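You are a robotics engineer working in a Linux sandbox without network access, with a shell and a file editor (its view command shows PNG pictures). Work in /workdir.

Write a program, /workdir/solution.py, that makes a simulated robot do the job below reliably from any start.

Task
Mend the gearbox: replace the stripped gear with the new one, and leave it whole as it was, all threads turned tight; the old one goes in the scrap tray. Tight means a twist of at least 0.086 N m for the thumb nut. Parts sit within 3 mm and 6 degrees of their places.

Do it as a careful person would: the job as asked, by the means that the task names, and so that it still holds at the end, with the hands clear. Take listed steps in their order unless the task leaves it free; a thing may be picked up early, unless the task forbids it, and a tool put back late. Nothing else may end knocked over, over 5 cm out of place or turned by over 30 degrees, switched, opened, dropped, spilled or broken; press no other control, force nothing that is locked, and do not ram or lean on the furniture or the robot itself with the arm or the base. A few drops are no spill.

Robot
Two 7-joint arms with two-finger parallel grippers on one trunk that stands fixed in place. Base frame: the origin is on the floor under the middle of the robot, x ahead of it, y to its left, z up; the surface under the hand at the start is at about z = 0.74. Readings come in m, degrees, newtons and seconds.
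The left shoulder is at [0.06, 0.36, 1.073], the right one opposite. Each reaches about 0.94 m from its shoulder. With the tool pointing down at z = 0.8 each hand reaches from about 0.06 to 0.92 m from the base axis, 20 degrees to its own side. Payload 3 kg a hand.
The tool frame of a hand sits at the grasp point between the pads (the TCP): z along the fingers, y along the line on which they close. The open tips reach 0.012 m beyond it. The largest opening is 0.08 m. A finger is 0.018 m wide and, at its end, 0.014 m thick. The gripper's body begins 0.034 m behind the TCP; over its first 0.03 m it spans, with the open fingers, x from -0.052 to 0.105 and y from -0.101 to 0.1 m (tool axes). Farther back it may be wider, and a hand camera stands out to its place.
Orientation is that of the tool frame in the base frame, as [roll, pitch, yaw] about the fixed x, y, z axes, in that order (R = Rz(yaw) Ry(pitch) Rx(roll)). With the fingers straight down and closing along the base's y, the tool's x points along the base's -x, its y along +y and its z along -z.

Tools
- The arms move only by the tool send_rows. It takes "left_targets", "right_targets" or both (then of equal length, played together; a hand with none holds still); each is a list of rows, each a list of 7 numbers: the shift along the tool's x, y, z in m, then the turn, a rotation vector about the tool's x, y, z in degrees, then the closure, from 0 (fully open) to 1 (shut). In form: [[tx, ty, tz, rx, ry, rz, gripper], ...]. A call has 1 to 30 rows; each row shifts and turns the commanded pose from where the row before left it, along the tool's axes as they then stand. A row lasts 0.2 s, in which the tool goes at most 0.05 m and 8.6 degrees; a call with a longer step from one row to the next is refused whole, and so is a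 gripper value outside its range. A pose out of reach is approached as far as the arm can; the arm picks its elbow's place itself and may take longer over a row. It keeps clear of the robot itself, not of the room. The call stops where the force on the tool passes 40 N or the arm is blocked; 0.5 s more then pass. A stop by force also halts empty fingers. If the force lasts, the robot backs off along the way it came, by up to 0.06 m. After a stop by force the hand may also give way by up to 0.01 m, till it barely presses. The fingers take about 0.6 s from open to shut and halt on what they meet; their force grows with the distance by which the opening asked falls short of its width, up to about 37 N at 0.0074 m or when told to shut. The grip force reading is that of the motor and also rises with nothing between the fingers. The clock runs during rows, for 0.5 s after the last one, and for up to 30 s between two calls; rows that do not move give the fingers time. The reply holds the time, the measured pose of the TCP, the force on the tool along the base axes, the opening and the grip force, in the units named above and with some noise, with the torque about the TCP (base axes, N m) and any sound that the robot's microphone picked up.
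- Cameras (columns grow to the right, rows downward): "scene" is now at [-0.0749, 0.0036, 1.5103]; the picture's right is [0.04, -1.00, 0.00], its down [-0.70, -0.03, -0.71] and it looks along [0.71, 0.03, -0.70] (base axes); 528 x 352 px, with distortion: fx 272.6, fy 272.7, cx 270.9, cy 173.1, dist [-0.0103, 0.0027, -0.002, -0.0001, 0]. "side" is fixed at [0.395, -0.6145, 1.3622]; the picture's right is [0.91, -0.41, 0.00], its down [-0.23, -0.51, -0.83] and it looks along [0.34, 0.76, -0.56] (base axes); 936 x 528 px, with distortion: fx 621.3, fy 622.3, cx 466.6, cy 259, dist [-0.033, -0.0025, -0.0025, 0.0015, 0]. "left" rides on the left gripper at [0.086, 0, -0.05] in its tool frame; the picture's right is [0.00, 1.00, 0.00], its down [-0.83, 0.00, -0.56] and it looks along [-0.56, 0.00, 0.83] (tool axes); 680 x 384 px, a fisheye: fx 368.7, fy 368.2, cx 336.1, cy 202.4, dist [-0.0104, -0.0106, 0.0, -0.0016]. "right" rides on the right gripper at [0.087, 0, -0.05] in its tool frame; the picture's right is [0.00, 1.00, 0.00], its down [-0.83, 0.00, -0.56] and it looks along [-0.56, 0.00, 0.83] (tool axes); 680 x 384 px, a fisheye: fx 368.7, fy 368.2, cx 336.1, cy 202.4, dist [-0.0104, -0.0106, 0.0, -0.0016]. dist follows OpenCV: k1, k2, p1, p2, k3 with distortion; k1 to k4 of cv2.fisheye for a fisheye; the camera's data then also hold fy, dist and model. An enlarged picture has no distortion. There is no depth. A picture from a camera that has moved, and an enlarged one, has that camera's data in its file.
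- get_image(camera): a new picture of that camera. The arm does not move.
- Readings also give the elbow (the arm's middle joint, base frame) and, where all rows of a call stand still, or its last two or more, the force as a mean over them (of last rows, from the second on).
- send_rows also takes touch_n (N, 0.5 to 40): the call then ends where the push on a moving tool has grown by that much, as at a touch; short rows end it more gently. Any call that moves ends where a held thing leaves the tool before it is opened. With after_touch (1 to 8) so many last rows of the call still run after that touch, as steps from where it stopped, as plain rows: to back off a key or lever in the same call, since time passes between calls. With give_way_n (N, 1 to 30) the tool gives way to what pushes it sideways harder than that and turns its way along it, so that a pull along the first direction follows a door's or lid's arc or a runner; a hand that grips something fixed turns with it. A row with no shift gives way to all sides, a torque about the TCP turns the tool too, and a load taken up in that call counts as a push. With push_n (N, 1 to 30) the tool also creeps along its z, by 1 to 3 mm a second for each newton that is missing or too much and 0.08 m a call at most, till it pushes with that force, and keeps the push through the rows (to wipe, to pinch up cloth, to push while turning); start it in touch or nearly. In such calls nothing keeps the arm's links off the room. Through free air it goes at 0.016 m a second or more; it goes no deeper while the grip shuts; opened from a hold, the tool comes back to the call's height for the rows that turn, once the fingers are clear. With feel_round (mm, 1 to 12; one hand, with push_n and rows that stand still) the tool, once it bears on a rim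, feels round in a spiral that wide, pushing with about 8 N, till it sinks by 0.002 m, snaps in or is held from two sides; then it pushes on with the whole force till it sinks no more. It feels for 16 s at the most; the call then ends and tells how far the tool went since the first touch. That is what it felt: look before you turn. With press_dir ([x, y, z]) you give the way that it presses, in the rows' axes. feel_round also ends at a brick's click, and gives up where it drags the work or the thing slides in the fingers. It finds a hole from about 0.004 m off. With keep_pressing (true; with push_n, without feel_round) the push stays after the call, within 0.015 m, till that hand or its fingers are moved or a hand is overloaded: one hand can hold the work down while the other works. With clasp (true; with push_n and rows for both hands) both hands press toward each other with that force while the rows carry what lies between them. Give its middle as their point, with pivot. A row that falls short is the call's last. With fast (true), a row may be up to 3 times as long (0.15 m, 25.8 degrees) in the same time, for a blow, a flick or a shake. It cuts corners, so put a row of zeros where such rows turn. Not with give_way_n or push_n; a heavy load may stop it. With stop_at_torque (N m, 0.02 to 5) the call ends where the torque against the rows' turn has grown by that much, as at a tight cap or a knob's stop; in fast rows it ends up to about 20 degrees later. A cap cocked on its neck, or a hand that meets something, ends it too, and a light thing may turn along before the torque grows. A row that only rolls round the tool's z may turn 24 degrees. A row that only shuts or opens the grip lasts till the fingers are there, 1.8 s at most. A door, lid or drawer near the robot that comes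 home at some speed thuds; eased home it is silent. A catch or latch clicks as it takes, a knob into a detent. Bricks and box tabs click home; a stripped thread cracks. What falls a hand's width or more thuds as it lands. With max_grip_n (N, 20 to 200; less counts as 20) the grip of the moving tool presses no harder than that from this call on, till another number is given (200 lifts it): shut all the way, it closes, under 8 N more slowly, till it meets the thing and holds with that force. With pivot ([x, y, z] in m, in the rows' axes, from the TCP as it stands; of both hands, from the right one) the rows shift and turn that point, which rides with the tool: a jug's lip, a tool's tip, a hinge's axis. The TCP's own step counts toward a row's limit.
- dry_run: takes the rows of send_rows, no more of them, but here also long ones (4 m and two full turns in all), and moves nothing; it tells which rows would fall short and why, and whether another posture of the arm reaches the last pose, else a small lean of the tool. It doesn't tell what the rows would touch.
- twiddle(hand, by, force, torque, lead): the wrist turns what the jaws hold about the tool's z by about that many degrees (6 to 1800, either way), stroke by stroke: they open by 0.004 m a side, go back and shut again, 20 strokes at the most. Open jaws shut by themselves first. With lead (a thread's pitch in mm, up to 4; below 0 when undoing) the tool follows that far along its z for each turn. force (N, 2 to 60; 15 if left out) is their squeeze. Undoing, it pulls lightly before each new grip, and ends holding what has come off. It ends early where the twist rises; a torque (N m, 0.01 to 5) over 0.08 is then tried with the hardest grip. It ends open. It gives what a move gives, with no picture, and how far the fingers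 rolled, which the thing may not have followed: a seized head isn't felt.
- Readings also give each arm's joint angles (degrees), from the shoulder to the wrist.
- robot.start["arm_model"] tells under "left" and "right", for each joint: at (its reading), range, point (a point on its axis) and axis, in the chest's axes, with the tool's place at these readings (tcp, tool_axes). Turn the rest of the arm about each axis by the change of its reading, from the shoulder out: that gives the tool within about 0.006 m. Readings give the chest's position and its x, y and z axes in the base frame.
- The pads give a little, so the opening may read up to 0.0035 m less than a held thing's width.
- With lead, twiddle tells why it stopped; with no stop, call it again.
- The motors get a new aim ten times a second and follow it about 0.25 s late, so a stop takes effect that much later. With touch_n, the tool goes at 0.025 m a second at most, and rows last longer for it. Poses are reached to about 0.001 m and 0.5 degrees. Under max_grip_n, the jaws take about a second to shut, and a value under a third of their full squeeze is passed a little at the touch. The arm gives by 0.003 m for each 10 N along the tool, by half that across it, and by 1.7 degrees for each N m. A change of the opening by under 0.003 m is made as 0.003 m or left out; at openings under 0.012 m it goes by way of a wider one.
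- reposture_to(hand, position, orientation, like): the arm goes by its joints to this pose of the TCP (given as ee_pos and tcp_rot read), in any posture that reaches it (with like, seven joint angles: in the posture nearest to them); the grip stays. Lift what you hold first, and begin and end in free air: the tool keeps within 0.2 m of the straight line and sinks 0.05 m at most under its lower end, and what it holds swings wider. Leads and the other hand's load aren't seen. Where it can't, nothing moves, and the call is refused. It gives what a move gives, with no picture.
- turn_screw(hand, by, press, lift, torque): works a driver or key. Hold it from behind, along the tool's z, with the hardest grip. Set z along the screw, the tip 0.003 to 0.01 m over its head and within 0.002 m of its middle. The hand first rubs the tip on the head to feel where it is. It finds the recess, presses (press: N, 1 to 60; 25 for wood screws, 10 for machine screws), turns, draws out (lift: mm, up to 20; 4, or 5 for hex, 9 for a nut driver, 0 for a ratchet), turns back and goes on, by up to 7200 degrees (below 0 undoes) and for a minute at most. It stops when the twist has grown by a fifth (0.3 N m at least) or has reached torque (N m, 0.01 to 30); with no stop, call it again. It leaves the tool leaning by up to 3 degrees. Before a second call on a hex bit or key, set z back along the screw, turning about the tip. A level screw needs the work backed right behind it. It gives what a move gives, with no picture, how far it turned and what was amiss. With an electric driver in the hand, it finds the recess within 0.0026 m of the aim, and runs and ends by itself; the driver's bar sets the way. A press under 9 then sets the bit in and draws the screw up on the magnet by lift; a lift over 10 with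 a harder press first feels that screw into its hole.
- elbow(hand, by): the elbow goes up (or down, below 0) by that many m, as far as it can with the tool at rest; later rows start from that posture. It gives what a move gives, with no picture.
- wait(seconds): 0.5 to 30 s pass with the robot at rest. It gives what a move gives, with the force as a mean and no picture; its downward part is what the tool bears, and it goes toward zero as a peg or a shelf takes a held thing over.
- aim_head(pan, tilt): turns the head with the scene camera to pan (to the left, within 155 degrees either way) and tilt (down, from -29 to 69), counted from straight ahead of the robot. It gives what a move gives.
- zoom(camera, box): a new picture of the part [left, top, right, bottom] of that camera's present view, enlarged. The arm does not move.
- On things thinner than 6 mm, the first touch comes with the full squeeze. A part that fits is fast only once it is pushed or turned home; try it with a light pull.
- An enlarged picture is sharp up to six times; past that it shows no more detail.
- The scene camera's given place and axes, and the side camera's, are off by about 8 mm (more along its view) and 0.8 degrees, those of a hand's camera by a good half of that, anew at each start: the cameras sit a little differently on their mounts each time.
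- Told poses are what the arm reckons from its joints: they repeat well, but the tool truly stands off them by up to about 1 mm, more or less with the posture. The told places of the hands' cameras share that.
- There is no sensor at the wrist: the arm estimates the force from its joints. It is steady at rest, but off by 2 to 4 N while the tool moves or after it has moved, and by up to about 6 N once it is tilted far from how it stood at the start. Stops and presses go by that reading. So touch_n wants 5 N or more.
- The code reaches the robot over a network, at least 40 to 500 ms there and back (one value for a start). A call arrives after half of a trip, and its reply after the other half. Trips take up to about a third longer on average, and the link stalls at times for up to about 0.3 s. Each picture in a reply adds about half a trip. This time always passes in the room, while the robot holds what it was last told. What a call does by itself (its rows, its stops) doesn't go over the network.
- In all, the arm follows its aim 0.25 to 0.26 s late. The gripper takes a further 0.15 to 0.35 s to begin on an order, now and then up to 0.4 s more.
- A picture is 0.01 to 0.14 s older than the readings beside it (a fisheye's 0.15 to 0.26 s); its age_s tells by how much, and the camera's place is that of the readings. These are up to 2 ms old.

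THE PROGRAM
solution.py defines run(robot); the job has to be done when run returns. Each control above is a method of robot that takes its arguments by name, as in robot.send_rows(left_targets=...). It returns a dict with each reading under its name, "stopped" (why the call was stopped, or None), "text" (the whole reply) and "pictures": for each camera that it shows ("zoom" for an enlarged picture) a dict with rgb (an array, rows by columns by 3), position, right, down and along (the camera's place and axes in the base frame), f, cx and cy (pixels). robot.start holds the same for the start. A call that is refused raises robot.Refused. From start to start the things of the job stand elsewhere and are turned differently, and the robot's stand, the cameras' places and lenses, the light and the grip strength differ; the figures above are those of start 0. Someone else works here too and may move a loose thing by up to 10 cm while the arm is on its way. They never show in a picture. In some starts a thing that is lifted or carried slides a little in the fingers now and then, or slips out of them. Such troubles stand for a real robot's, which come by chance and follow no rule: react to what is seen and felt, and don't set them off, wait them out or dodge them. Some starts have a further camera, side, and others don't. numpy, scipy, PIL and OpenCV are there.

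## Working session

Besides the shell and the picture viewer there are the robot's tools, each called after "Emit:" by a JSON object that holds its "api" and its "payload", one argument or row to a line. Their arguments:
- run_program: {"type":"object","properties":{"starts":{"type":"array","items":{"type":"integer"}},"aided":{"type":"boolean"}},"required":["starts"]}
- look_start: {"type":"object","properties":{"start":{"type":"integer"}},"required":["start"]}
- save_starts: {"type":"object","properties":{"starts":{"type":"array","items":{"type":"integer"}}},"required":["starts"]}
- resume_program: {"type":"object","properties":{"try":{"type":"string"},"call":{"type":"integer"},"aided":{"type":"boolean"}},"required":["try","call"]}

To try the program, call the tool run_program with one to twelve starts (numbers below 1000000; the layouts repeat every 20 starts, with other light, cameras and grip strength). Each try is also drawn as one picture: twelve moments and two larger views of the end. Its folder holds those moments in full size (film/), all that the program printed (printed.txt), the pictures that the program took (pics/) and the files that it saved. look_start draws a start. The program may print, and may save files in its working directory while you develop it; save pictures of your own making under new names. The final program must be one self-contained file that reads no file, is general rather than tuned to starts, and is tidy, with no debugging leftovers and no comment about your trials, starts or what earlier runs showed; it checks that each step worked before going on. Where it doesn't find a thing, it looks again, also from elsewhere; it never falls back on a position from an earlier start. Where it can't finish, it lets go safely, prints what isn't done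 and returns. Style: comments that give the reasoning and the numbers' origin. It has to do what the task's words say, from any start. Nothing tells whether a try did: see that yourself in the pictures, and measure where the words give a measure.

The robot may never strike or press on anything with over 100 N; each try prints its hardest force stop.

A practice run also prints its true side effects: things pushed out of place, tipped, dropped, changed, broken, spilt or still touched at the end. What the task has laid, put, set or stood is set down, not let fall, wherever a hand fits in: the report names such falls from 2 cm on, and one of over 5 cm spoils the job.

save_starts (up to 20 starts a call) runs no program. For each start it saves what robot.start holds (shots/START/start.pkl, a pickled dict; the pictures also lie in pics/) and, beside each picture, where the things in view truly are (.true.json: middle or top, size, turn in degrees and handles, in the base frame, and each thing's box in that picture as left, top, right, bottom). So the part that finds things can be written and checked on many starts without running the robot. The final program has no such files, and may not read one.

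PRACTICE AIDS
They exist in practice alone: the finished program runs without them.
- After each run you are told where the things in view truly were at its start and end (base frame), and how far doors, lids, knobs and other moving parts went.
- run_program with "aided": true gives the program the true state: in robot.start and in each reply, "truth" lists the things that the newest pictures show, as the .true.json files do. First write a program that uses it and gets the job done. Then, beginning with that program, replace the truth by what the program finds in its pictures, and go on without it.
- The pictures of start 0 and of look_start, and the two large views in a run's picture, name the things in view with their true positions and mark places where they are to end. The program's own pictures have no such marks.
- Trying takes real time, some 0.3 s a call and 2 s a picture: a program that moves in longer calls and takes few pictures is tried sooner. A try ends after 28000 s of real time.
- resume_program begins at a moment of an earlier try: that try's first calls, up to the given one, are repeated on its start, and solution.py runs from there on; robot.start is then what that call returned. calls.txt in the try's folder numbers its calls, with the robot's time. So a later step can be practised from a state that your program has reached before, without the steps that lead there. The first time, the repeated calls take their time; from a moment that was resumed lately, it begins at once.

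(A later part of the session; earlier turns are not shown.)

Emit:
{"api": "run_program", "payload": {
  "starts": [512,513,514,515,516,517,518,519,525,528,535,539]
}}

```text
start 512: the program ran to its end; ended at 923 s after 325 calls; force stops 0; side effects: none; picture: runs/054_start512/film.png
truly, at the start (base frame, m): new gear middle [0.466, -0.108, 0.754], turned 53.0 degrees; gearbox cover middle [0.642, -0.046, 0.829], turned -90.0 degrees; thumb nut middle [0.642, 0.007, 0.852], turned -90.0 degrees; thumb nut middle [0.642, -0.099, 0.852], turned -90.0 degrees; scrap tray top [0.698, -0.22, 0.744], turned 110.0 degrees; inner ring middle [0.63, -0.356, 0.753], turned -90.0 degrees; rear rim half middle [0.63, -0.449, 0.773], turned -90.0 degrees; scrap tray middle [0.698, -0.22, 0.751], turned -70.0 degrees; spot lamp middle [0.542, 0.44, 0.765], turned -90.0 degrees; crawler tyre middle [0.76, -0.401, 0.76], turned -90.0 degrees; model jerry can middle [0.609, 0.444, 0.772], turned -90.0 degrees
truly, at the end (base frame, m): new gear middle [0.642, -0.037, 0.819], turned 52.0 degrees; gearbox cover middle [0.642, -0.046, 0.829], turned -90.0 degrees; thumb nut middle [0.642, 0.007, 0.852], turned 2.0 degrees; thumb nut middle [0.642, -0.099, 0.852], turned -6.0 degrees; stripped gear middle [0.697, -0.217, 0.758], turned -90.0 degrees; scrap tray top [0.698, -0.22, 0.744], turned 110.0 degrees; spot lamp middle [0.542, 0.54, 0.765], turned -90.0 degrees; spot lamp middle [0.542, 0.49, 0.765], turned -90.0 degrees; model jerry can middle [0.609, 0.58, 0.772], turned -90.0 degrees; spot lamp middle [0.542, 0.44, 0.765], turned -90.0 degrees
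Setback: the fingers did not get the cover free.
The gearbox is mended.

start 513: the program ran to its end; ended at 896 s after 337 calls; force stops 0; side effects: none; picture: runs/054_start513/film.png
truly, at the start (base frame, m): new gear middle [0.743, -0.018, 0.754], turned 64.0 degrees; gearbox cover middle [0.642, 0.004, 0.829], turned -90.0 degrees; thumb nut middle [0.642, 0.057, 0.852], turned -90.0 degrees; thumb nut middle [0.642, -0.049, 0.852], turned -90.0 degrees; scrap tray top [0.514, -0.091, 0.744], turned 91.0 degrees; inner ring middle [0.63, -0.306, 0.753], turned -90.0 degrees; rear rim half middle [0.63, -0.399, 0.773], turned -90.0 degrees; crawler tyre middle [0.76, -0.351, 0.76], turned -90.0 degrees; scrap tray middle [0.514, -0.091, 0.751], turned -89.0 degrees; front rim half middle [0.76, -0.491, 0.75], turned -90.0 degrees
truly, at the end (base frame, m): new gear middle [0.642, 0.013, 0.819], turned 6.0 degrees; gearbox cover middle [0.643, 0.004, 0.829], turned -90.0 degrees; thumb nut middle [0.642, 0.057, 0.852], turned -7.0 degrees; thumb nut middle [0.642, -0.049, 0.852], turned -14.0 degrees; stripped gear middle [0.514, -0.089, 0.758], turned -90.0 degrees; scrap tray top [0.514, -0.091, 0.744], turned 91.0 degrees; spot lamp middle [0.542, 0.59, 0.765], turned -90.0 degrees; spot lamp middle [0.542, 0.54, 0.765], turned -90.0 degrees; spot lamp middle [0.542, 0.49, 0.765], turned -90.0 degrees; model jerry can middle [0.609, 0.63, 0.772], turned -90.0 degrees; model jerry can middle [0.609, 0.562, 0.772], turned -90.0 degrees
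Setback: the thumb nut has slipped out of the fingers.
Setback: the output gear has slipped out of the fingers.
Setback: the spacer has slipped out of the fingers.
The gearbox is mended.

start 514: the program ran to its end; ended at 827 s after 318 calls; force stops 0; side effects: none; picture: runs/054_start514/film.png
truly, at the start (base frame, m): new gear middle [0.515, 0.241, 0.754], turned 101.0 degrees; gearbox cover middle [0.592, 0.054, 0.829], turned -90.0 degrees; thumb nut middle [0.592, 0.107, 0.852], turned -90.0 degrees; thumb nut middle [0.592, 0.001, 0.852], turned -90.0 degrees; scrap tray top [0.571, -0.108, 0.744], turned -132.0 degrees; inner ring middle [0.58, -0.256, 0.753], turned -90.0 degrees; crawler tyre middle [0.71, -0.301, 0.76], turned -90.0 degrees; scrap tray middle [0.571, -0.108, 0.751], turned 48.0 degrees; rear rim half middle [0.58, -0.349, 0.773], turned -90.0 degrees; gearbox leaflet middle [0.849, 0.137, 0.873], turned -71.0 degrees; front rim half middle [0.71, -0.441, 0.75], turned -90.0 degrees; model jerry can middle [0.559, 0.544, 0.772], turned -90.0 degrees; spot lamp middle [0.492, 0.54, 0.765], turned -90.0 degrees; cooler lid middle [0.637, 0.565, 0.755], turned -90.0 degrees
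truly, at the end (base frame, m): new gear middle [0.592, 0.063, 0.819], turned 86.0 degrees; gearbox cover middle [0.592, 0.053, 0.829], turned -90.0 degrees; thumb nut middle [0.592, 0.107, 0.852], turned -40.0 degrees; thumb nut middle [0.592, 0.001, 0.852], turned -35.0 degrees; stripped gear middle [0.572, -0.11, 0.758], turned -90.0 degrees; scrap tray top [0.571, -0.108, 0.744], turned -132.0 degrees; spot lamp middle [0.492, 0.64, 0.765], turned -90.0 degrees; spot lamp middle [0.492, 0.59, 0.765], turned -90.0 degrees; spot lamp middle [0.492, 0.54, 0.765], turned -90.0 degrees; model jerry can middle [0.559, 0.68, 0.772], turned -90.0 degrees; model jerry can middle [0.559, 0.612, 0.772], turned -90.0 degrees; model jerry can middle [0.559, 0.544, 0.772], turned -90.0 degrees
The gearbox is mended.

start 515: the program ran to its end; ended at 890 s after 329 calls; force stops 0; side effects: none; picture: runs/054_start515/film.png
truly, at the start (base frame, m): new gear middle [0.609, 0.263, 0.754], turned 108.0 degrees; gearbox cover middle [0.642, 0.054, 0.829], turned -90.0 degrees; thumb nut middle [0.642, 0.107, 0.852], turned -90.0 degrees; thumb nut middle [0.642, 0.001, 0.852], turned -90.0 degrees; scrap tray top [0.671, -0.135, 0.744], turned 106.0 degrees; inner ring middle [0.63, -0.256, 0.753], turned -90.0 degrees; scrap tray middle [0.671, -0.135, 0.751], turned -74.0 degrees; crawler tyre middle [0.76, -0.301, 0.76], turned -90.0 degrees; rear rim half middle [0.63, -0.349, 0.773], turned -90.0 degrees; spot lamp middle [0.542, 0.54, 0.765], turned -90.0 degrees; gearbox leaflet middle [0.892, -0.001, 0.873], turned -83.0 degrees; model jerry can middle [0.609, 0.544, 0.772], turned -90.0 degrees; front rim half middle [0.76, -0.441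, 0.75], turned -90.0 degrees; spot lamp middle [0.542, 0.59, 0.765], turned -90.0 degrees
truly, at the end (base frame, m): new gear middle [0.642, 0.063, 0.819], turned 89.0 degrees; gearbox cover middle [0.643, 0.054, 0.829], turned -90.0 degrees; thumb nut middle [0.642, 0.107, 0.852], turned -43.0 degrees; thumb nut middle [0.642, 0.001, 0.852], turned 1.0 degrees; stripped gear middle [0.671, -0.134, 0.758], turned -90.0 degrees; scrap tray top [0.671, -0.135, 0.744], turned 106.0 degrees; spot lamp middle [0.542, 0.64, 0.765], turned -90.0 degrees; spot lamp middle [0.542, 0.59, 0.765], turned -90.0 degrees; spot lamp middle [0.542, 0.54, 0.765], turned -90.0 degrees; model jerry can middle [0.609, 0.68, 0.772], turned -90.0 degrees; model jerry can middle [0.609, 0.612, 0.772], turned -90.0 degrees
The gearbox is mended.

start 516: the program ran to its end; ended at 827 s after 315 calls; force stops 0; side effects: none; picture: runs/054_start516/film.png
truly, at the start (base frame, m): new gear middle [0.474, 0.15, 0.754], turned 137.0 degrees; gearbox cover middle [0.592, 0.054, 0.829], turned -90.0 degrees; thumb nut middle [0.592, 0.107, 0.852], turned -90.0 degrees; thumb nut middle [0.592, 0.001, 0.852], turned -90.0 degrees; scrap tray top [0.546, -0.122, 0.744], turned 89.0 degrees; crawler tyre middle [0.71, -0.301, 0.76], turned -90.0 degrees; inner ring middle [0.58, -0.256, 0.753], turned -90.0 degrees; rear rim half middle [0.58, -0.349, 0.773], turned -90.0 degrees; scrap tray middle [0.546, -0.122, 0.751], turned -91.0 degrees; front rim half middle [0.71, -0.441, 0.75], turned -90.0 degrees; spot lamp middle [0.492, 0.54, 0.765], turned -90.0 degrees; model jerry can middle [0.559, 0.544, 0.772], turned -90.0 degrees; wheel leaflet middle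 [0.931, -0.471, 0.873], turned -90.0 degrees; gearbox leaflet middle [0.833, 0.151, 0.873], turned -71.0 degrees; bead ring middle [0.704, -0.541, 0.744], turned -90.0 degrees; spot lamp middle [0.492, 0.59, 0.765], turned -90.0 degrees
truly, at the end (base frame, m): new gear middle [0.592, 0.063, 0.819], turned 133.0 degrees; gearbox cover middle [0.592, 0.054, 0.829], turned -90.0 degrees; thumb nut middle [0.592, 0.107, 0.852], turned -47.0 degrees; thumb nut middle [0.592, 0.001, 0.852], turned 16.0 degrees; stripped gear middle [0.547, -0.124, 0.758], turned -90.0 degrees; scrap tray top [0.546, -0.122, 0.744], turned 89.0 degrees; spot lamp middle [0.492, 0.64, 0.765], turned -90.0 degrees; spot lamp middle [0.492, 0.59, 0.765], turned -90.0 degrees; spot lamp middle [0.492, 0.54, 0.765], turned -90.0 degrees; model jerry can middle [0.559, 0.68, 0.772], turned -90.0 degrees; model jerry can middle [0.559, 0.612, 0.772], turned -90.0 degrees; model jerry can middle [0.559, 0.544, 0.772], turned -90.0 degrees
The gearbox is mended.

start 517: the program ran to its end; ended at 952 s after 401 calls; force stops 1, the hardest at 40 N; side effects: none; picture: runs/054_start517/film.png
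truly, at the start (base frame, m): new gear middle [0.64, 0.202, 0.754], turned -25.0 degrees; gearbox cover middle [0.642, 0.054, 0.829], turned -90.0 degrees; thumb nut middle [0.642, 0.107, 0.852], turned -90.0 degrees; thumb nut middle [0.642, 0.001, 0.852], turned -90.0 degrees; scrap tray top [0.681, -0.15, 0.744], turned 78.0 degrees; inner ring middle [0.63, -0.256, 0.753], turned -90.0 degrees; scrap tray middle [0.681, -0.15, 0.751], turned -102.0 degrees; rear rim half middle [0.63, -0.349, 0.773], turned -90.0 degrees; crawler tyre middle [0.76, -0.301, 0.76], turned -90.0 degrees; spot lamp middle [0.542, 0.54, 0.765], turned -90.0 degrees; model jerry can middle [0.609, 0.544, 0.772], turned -90.0 degrees; spot lamp middle [0.542, 0.59, 0.765], turned -90.0 degrees
truly, at the end (base frame, m): new gear middle [0.642, 0.063, 0.819], turned -39.0 degrees; gearbox cover middle [0.643, 0.053, 0.829], turned -90.0 degrees; thumb nut middle [0.642, 0.107, 0.852], turned 14.0 degrees; thumb nut middle [0.642, 0.001, 0.852], turned -44.0 degrees; stripped gear middle [0.682, -0.148, 0.758], turned -90.0 degrees; scrap tray top [0.681, -0.15, 0.744], turned 78.0 degrees; spot lamp middle [0.542, 0.64, 0.765], turned -90.0 degrees; spot lamp middle [0.542, 0.59, 0.765], turned -90.0 degrees; spot lamp middle [0.542, 0.54, 0.765], turned -90.0 degrees; model jerry can middle [0.609, 0.68, 0.772], turned -90.0 degrees; model jerry can middle [0.609, 0.612, 0.772], turned -90.0 degrees; model jerry can middle [0.609, 0.544, 0.772], turned -90.0 degrees
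Setback: the cover has slipped out of the fingers.
Setback: the cover has slipped out of the fingers.
Setback: the cover has slipped out of the fingers.
The gearbox is mended.

start 518: the program ran to its end; ended at 908 s after 339 calls; force stops 0; side effects: none; picture: runs/054_start518/film.png
truly, at the start (base frame, m): new gear middle [0.702, 0.193, 0.754], turned 137.0 degrees; gearbox cover middle [0.742, 0.004, 0.829], turned -90.0 degrees; thumb nut middle [0.742, 0.057, 0.852], turned -90.0 degrees; thumb nut middle [0.742, -0.049, 0.852], turned -90.0 degrees; scrap tray top [0.629, -0.136, 0.744], turned 96.0 degrees; scrap tray middle [0.629, -0.136, 0.751], turned -84.0 degrees; inner ring middle [0.73, -0.306, 0.753], turned -90.0 degrees; spot lamp middle [0.642, 0.49, 0.765], turned -90.0 degrees; model jerry can middle [0.709, 0.494, 0.772], turned -90.0 degrees; rear rim half middle [0.73, -0.399, 0.773], turned -90.0 degrees; spot lamp middle [0.642, 0.54, 0.765], turned -90.0 degrees
truly, at the end (base frame, m): new gear middle [0.742, 0.013, 0.819], turned 122.0 degrees; gearbox cover middle [0.742, 0.004, 0.829], turned -90.0 degrees; thumb nut middle [0.742, 0.057, 0.852], turned -42.0 degrees; thumb nut middle [0.742, -0.049, 0.852], turned -1.0 degrees; stripped gear middle [0.63, -0.138, 0.758], turned -90.0 degrees; scrap tray top [0.629, -0.136, 0.744], turned 96.0 degrees
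The gearbox is mended.

start 519: the program ran to its end; ended at 1036 s after 370 calls; force stops 0; side effects: none; picture: runs/054_start519/film.png
truly, at the start (base frame, m): new gear middle [0.555, 0.288, 0.754], turned -160.0 degrees; gearbox cover middle [0.592, 0.054, 0.829], turned -90.0 degrees; thumb nut middle [0.592, 0.107, 0.852], turned -90.0 degrees; thumb nut middle [0.592, 0.001, 0.852], turned -90.0 degrees; scrap tray top [0.64, -0.127, 0.744], turned -33.0 degrees; scrap tray middle [0.64, -0.127, 0.751], turned 147.0 degrees; inner ring middle [0.58, -0.256, 0.753], turned -90.0 degrees; crawler tyre middle [0.71, -0.301, 0.76], turned -90.0 degrees; rear rim half middle [0.58, -0.349, 0.773], turned -90.0 degrees; model jerry can middle [0.559, 0.544, 0.772], turned -90.0 degrees; spot lamp middle [0.492, 0.54, 0.765], turned -90.0 degrees
truly, at the end (base frame, m): new gear middle [0.592, 0.063, 0.819], turned 179.0 degrees; gearbox cover middle [0.592, 0.055, 0.829], turned -90.0 degrees; thumb nut middle [0.592, 0.107, 0.852], turned -47.0 degrees; thumb nut middle [0.592, 0.001, 0.852], turned -48.0 degrees; stripped gear middle [0.64, -0.13, 0.758], turned -90.0 degrees; scrap tray top [0.64, -0.127, 0.744], turned -33.0 degrees; spot lamp middle [0.492, 0.64, 0.765], turned -90.0 degrees; spot lamp middle [0.492, 0.59, 0.765], turned -90.0 degrees; spot lamp middle [0.492, 0.54, 0.765], turned -90.0 degrees; model jerry can middle [0.559, 0.68, 0.772], turned -90.0 degrees; model jerry can middle [0.559, 0.612, 0.772], turned -90.0 degrees; model jerry can middle [0.559, 0.544, 0.772], turned -90.0 degrees
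Setback: the thumb nut has slipped out of the fingers.
Setback: the cover has slipped out of the fingers.
Setback: the output gear has slipped out of the fingers.
The gearbox is mended.

start 525: the program ran to its end; ended at 904 s after 362 calls; force stops 0; side effects: none; picture: runs/054_start525/film.png
truly, at the start (base frame, m): new gear middle [0.666, 0.059, 0.754], turned 112.0 degrees; gearbox cover middle [0.592, 0.054, 0.829], turned -90.0 degrees; thumb nut middle [0.592, 0.107, 0.852], turned -90.0 degrees; thumb nut middle [0.592, 0.001, 0.852], turned -90.0 degrees; scrap tray top [0.621, -0.103, 0.744], turned 19.0 degrees; model jerry can middle [0.559, 0.544, 0.772], turned -90.0 degrees; spot lamp middle [0.492, 0.54, 0.765], turned -90.0 degrees; cooler lid middle [0.637, 0.565, 0.755], turned -90.0 degrees; inner ring middle [0.58, -0.256, 0.753], turned -90.0 degrees; gearbox leaflet middle [0.821, 0.143, 0.873], turned -93.0 degrees; crawler tyre middle [0.71, -0.301, 0.76], turned -90.0 degrees; scrap tray middle [0.621, -0.103, 0.751], turned -161.0 degrees; model fire extinguisher middle [0.719, 0.575, 0.772], turned -90.0 degrees; spot lamp middle [0.492, 0.59, 0.765], turned -90.0 degrees; model jerry can middle [0.559, 0.612, 0.772], turned -90.0 degrees; rear rim half middle [0.58, -0.349, 0.773], turned -90.0 degrees
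truly, at the end (base frame, m): new gear middle [0.592, 0.063, 0.819], turned 3.0 degrees; gearbox cover middle [0.592, 0.054, 0.829], turned -90.0 degrees; thumb nut middle [0.592, 0.107, 0.852], turned -58.0 degrees; thumb nut middle [0.592, 0.001, 0.852], turned 19.0 degrees; stripped gear middle [0.623, -0.105, 0.758], turned -90.0 degrees; scrap tray top [0.621, -0.103, 0.744], turned 19.0 degrees; spot lamp middle [0.492, 0.64, 0.765], turned -90.0 degrees; spot lamp middle [0.492, 0.59, 0.765], turned -90.0 degrees; spot lamp middle [0.492, 0.54, 0.765], turned -90.0 degrees; model jerry can middle [0.559, 0.68, 0.772], turned -90.0 degrees; model jerry can middle [0.559, 0.612, 0.772], turned -90.0 degrees; model jerry can middle [0.559, 0.544, 0.772], turned -90.0 degrees
The gearbox is mended.

start 528: the program ran to its end; ended at 893 s after 324 calls; force stops 0; side effects: none; picture: runs/054_start528/film.png
truly, at the start (base frame, m): new gear middle [0.492, -0.124, 0.754], turned -140.0 degrees; gearbox cover middle [0.592, -0.096, 0.829], turned -90.0 degrees; thumb nut middle [0.592, -0.043, 0.852], turned -90.0 degrees; thumb nut middle [0.592, -0.149, 0.852], turned -90.0 degrees; scrap tray top [0.524, -0.27, 0.744], turned 90.0 degrees; scrap tray middle [0.524, -0.27, 0.751], turned -90.0 degrees; inner ring middle [0.58, -0.406, 0.753], turned -90.0 degrees; rear rim half middle [0.58, -0.499, 0.773], turned -90.0 degrees; crawler tyre middle [0.71, -0.451, 0.76], turned -90.0 degrees; model jerry can middle [0.559, 0.394, 0.772], turned -90.0 degrees; gearbox leaflet middle [0.872, -0.093, 0.873], turned -74.0 degrees; spot lamp middle [0.492, 0.39, 0.765], turned -90.0 degrees
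truly, at the end (base frame, m): new gear middle [0.592, -0.087, 0.819], turned -94.0 degrees; gearbox cover middle [0.592, -0.096, 0.829], turned -89.0 degrees; thumb nut middle [0.592, -0.043, 0.852], turned -7.0 degrees; thumb nut middle [0.592, -0.149, 0.852], turned -9.0 degrees; stripped gear middle [0.524, -0.268, 0.758], turned -90.0 degrees; scrap tray top [0.524, -0.27, 0.744], turned 90.0 degrees; spot lamp middle [0.492, 0.49, 0.765], turned -90.0 degrees; model jerry can middle [0.559, 0.53, 0.772], turned -90.0 degrees; spot lamp middle [0.492, 0.44, 0.765], turned -90.0 degrees; model jerry can middle [0.559, 0.462, 0.772], turned -90.0 degrees; spot lamp middle [0.492, 0.39, 0.765], turned -90.0 degrees
Setback: the cover has slipped out of the fingers.
The gearbox is mended.

start 535: the program ran to its end; ended at 854 s after 317 calls; force stops 0; side effects: none; picture: runs/054_start535/film.png
truly, at the start (base frame, m): new gear middle [0.609, 0.263, 0.754], turned 108.0 degrees; gearbox cover middle [0.642, 0.054, 0.829], turned -90.0 degrees; thumb nut middle [0.642, 0.107, 0.852], turned -90.0 degrees; thumb nut middle [0.642, 0.001, 0.852], turned -90.0 degrees; scrap tray top [0.671, -0.135, 0.744], turned 106.0 degrees; scrap tray middle [0.671, -0.135, 0.751], turned -74.0 degrees; inner ring middle [0.63, -0.256, 0.753], turned -90.0 degrees; crawler tyre middle [0.76, -0.301, 0.76], turned -90.0 degrees; gearbox leaflet middle [0.892, -0.001, 0.873], turned -83.0 degrees; rear rim half middle [0.63, -0.349, 0.773], turned -90.0 degrees; front rim half middle [0.76, -0.441, 0.75], turned -90.0 degrees; spot lamp middle [0.542, 0.54, 0.765], turned -90.0 degrees; model jerry can middle [0.609, 0.544, 0.772], turned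 -90.0 degrees
truly, at the end (base frame, m): new gear middle [0.642, 0.063, 0.819], turned 89.0 degrees; gearbox cover middle [0.643, 0.054, 0.829], turned -90.0 degrees; thumb nut middle [0.642, 0.107, 0.852], turned -45.0 degrees; thumb nut middle [0.642, 0.001, 0.852], turned -47.0 degrees; stripped gear middle [0.671, -0.134, 0.758], turned -90.0 degrees; scrap tray top [0.671, -0.135, 0.744], turned 106.0 degrees; spot lamp middle [0.542, 0.64, 0.765], turned -90.0 degrees; spot lamp middle [0.542, 0.59, 0.765], turned -90.0 degrees; spot lamp middle [0.542, 0.54, 0.765], turned -90.0 degrees; model jerry can middle [0.609, 0.68, 0.772], turned -90.0 degrees; model jerry can middle [0.609, 0.612, 0.772], turned -90.0 degrees
The gearbox is mended.

start 539: the program ran to its end; ended at 827 s after 318 calls; force stops 0; side effects: none; picture: runs/054_start539/film.png
truly, at the start (base frame, m): new gear middle [0.555, 0.288, 0.754], turned -160.0 degrees; gearbox cover middle [0.592, 0.054, 0.829], turned -90.0 degrees; thumb nut middle [0.592, 0.107, 0.852], turned -90.0 degrees; thumb nut middle [0.592, 0.001, 0.852], turned -90.0 degrees; scrap tray top [0.64, -0.127, 0.744], turned -33.0 degrees; scrap tray middle [0.64, -0.127, 0.751], turned 147.0 degrees; inner ring middle [0.58, -0.256, 0.753], turned -90.0 degrees; model jerry can middle [0.559, 0.544, 0.772], turned -90.0 degrees; spot lamp middle [0.492, 0.54, 0.765], turned -90.0 degrees; rear rim half middle [0.58, -0.349, 0.773], turned -90.0 degrees; cooler lid middle [0.637, 0.565, 0.755], turned -90.0 degrees; spot lamp middle [0.492, 0.59, 0.765], turned -90.0 degrees; crawler tyre middle [0.71, -0.301, 0.76], turned -90.0 degrees; model jerry can middle [0.559, 0.612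, 0.772], turned -90.0 degrees; model fire extinguisher middle [0.719, 0.575, 0.772], turned -90.0 degrees; spot lamp middle [0.492, 0.64, 0.765], turned -90.0 degrees
truly, at the end (base frame, m): new gear middle [0.592, 0.063, 0.819], turned 178.0 degrees; gearbox cover middle [0.591, 0.053, 0.829], turned -90.0 degrees; thumb nut middle [0.592, 0.107, 0.852], turned -53.0 degrees; thumb nut middle [0.592, 0.001, 0.852], turned 3.0 degrees; stripped gear middle [0.638, -0.13, 0.758], turned -90.0 degrees; scrap tray top [0.64, -0.127, 0.744], turned -33.0 degrees; spot lamp middle [0.492, 0.64, 0.765], turned -90.0 degrees; spot lamp middle [0.492, 0.59, 0.765], turned -90.0 degrees; spot lamp middle [0.492, 0.54, 0.765], turned -90.0 degrees; model jerry can middle [0.559, 0.68, 0.772], turned -90.0 degrees; model jerry can middle [0.559, 0.612, 0.772], turned -90.0 degrees; model jerry can middle [0.559, 0.544, 0.772], turned -90.0 degrees
The gearbox is mended.
```

View /workdir/runs/054_start513/film.png

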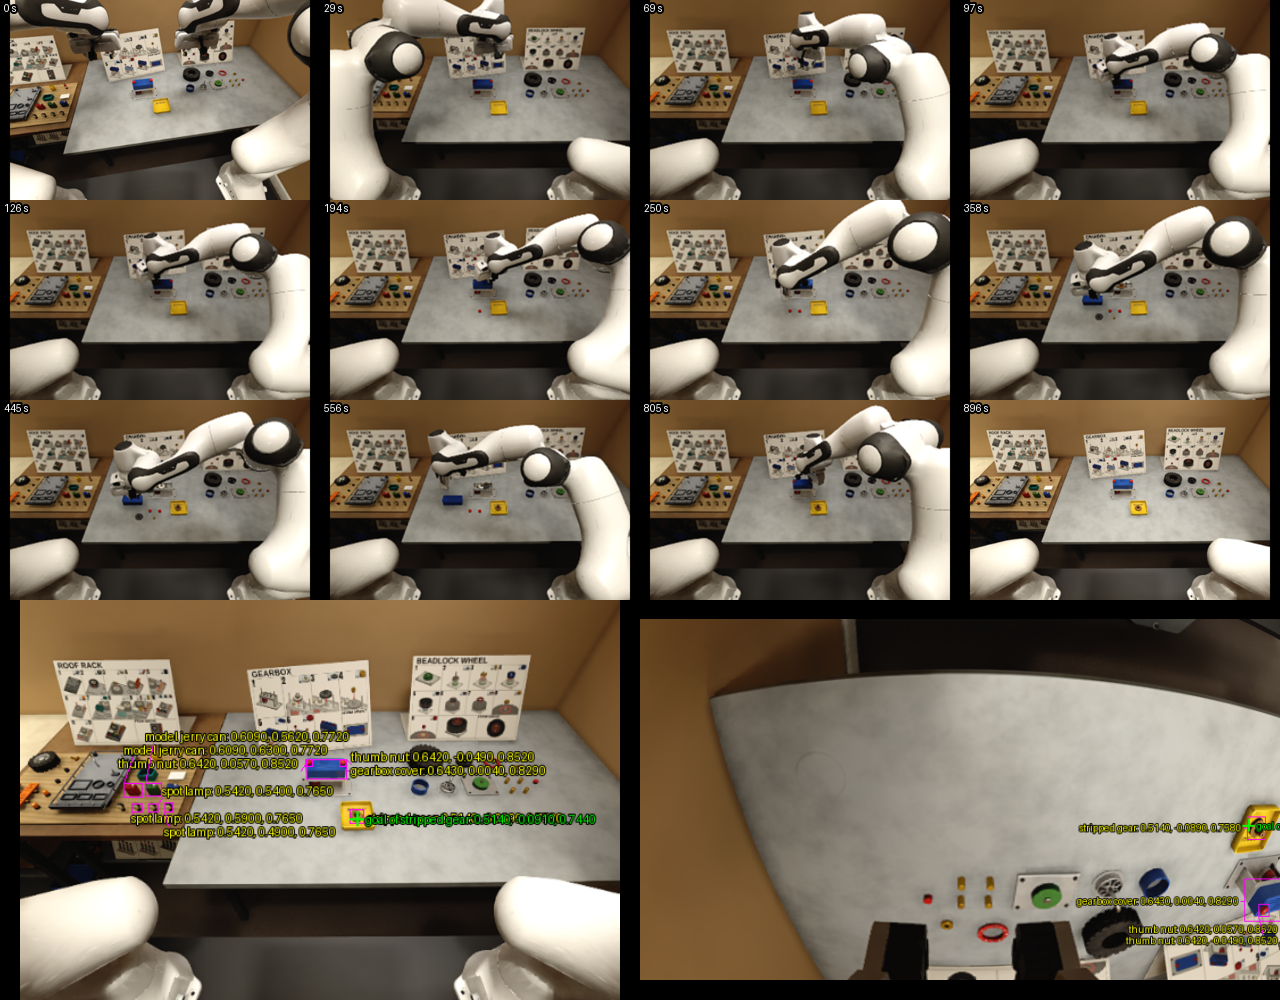

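View /workdir/runs/054_start517/film.png

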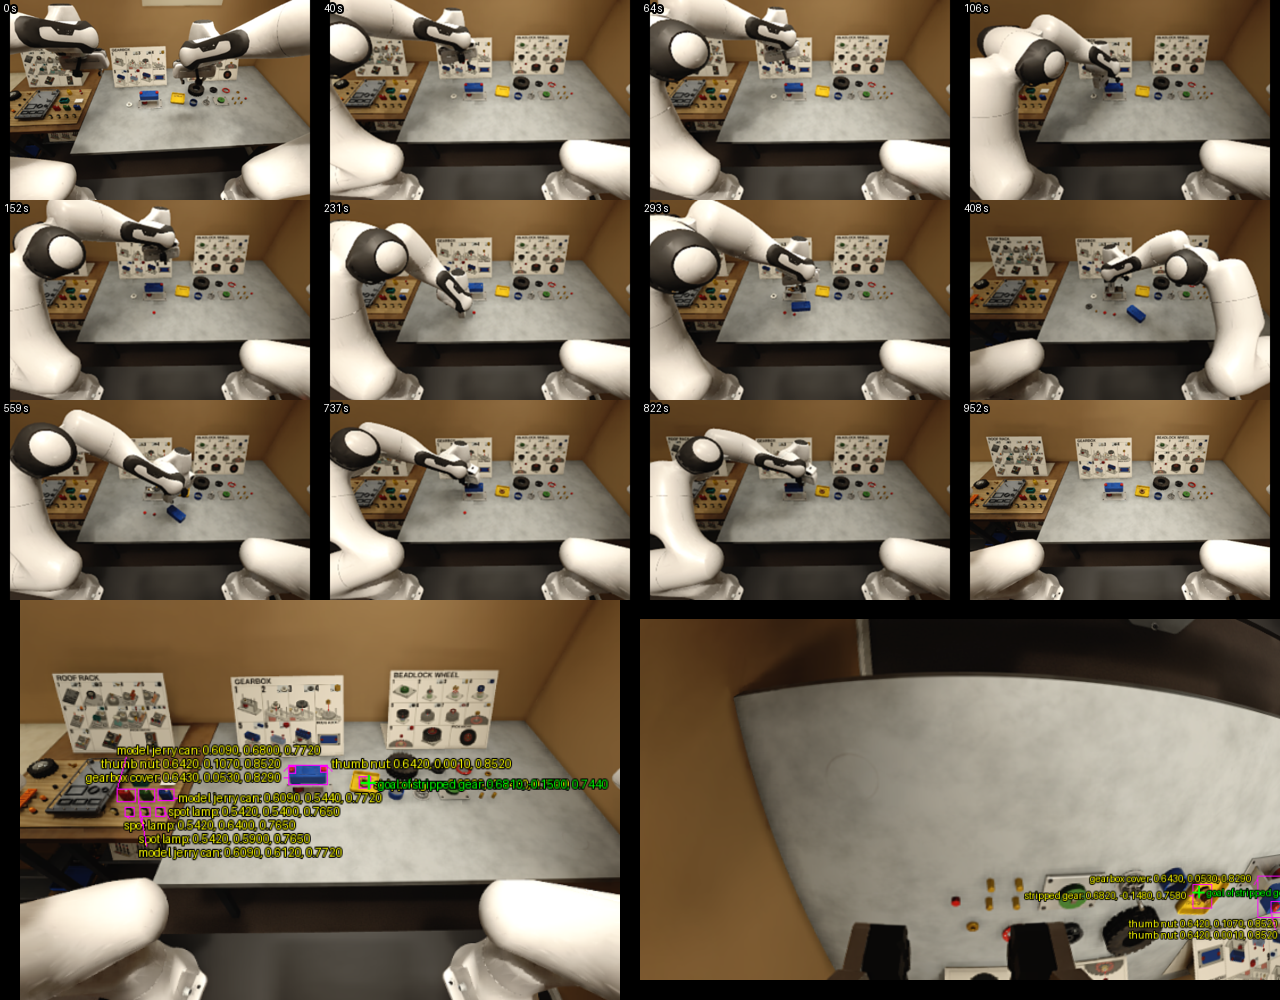

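View /workdir/runs/054_start519/film.png

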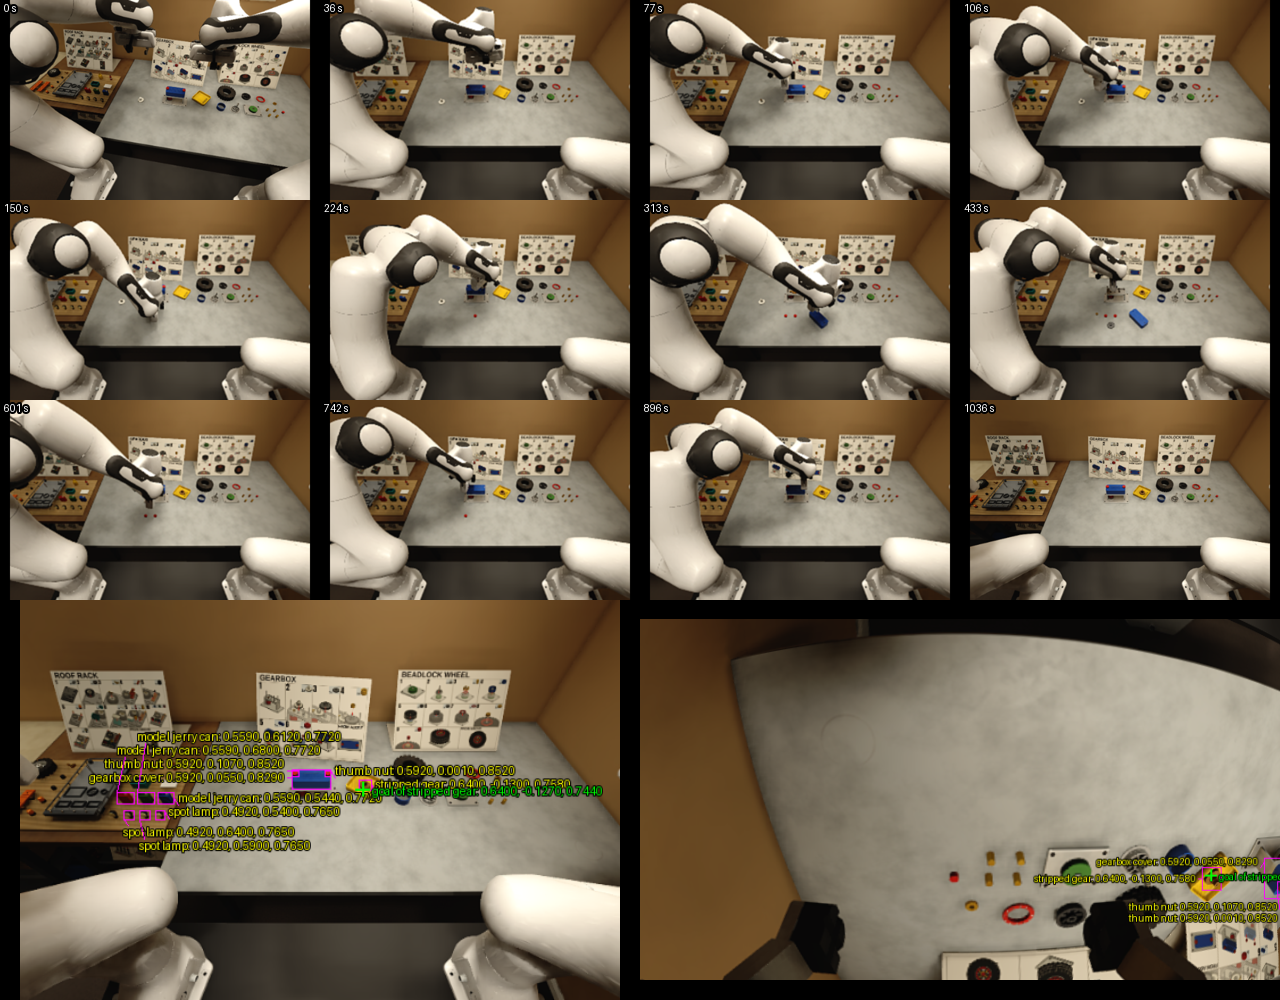

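```bash
cd /workdir; cmp solution.py /tmp/final_v7.py && echo same; head -5 runs/054_start517/calls.txt | cut -c1-220; grep -n -i -E "40 N|force limit|overload|passed" runs/054_start517/calls.txt | cut -c1-260 | head; cat runs/054_start517/printed.txt
```

```text
same
1 3.3 s send_rows
2 6.1 s send_rows
3 7.2 s aim_head
4 7.2 s zoom
5 11.8 s send_rows
Setback: the cover has slipped out of the fingers.
Setback: the cover has slipped out of the fingers.
Setback: the cover has slipped out of the fingers.
The gearbox is mended.
```

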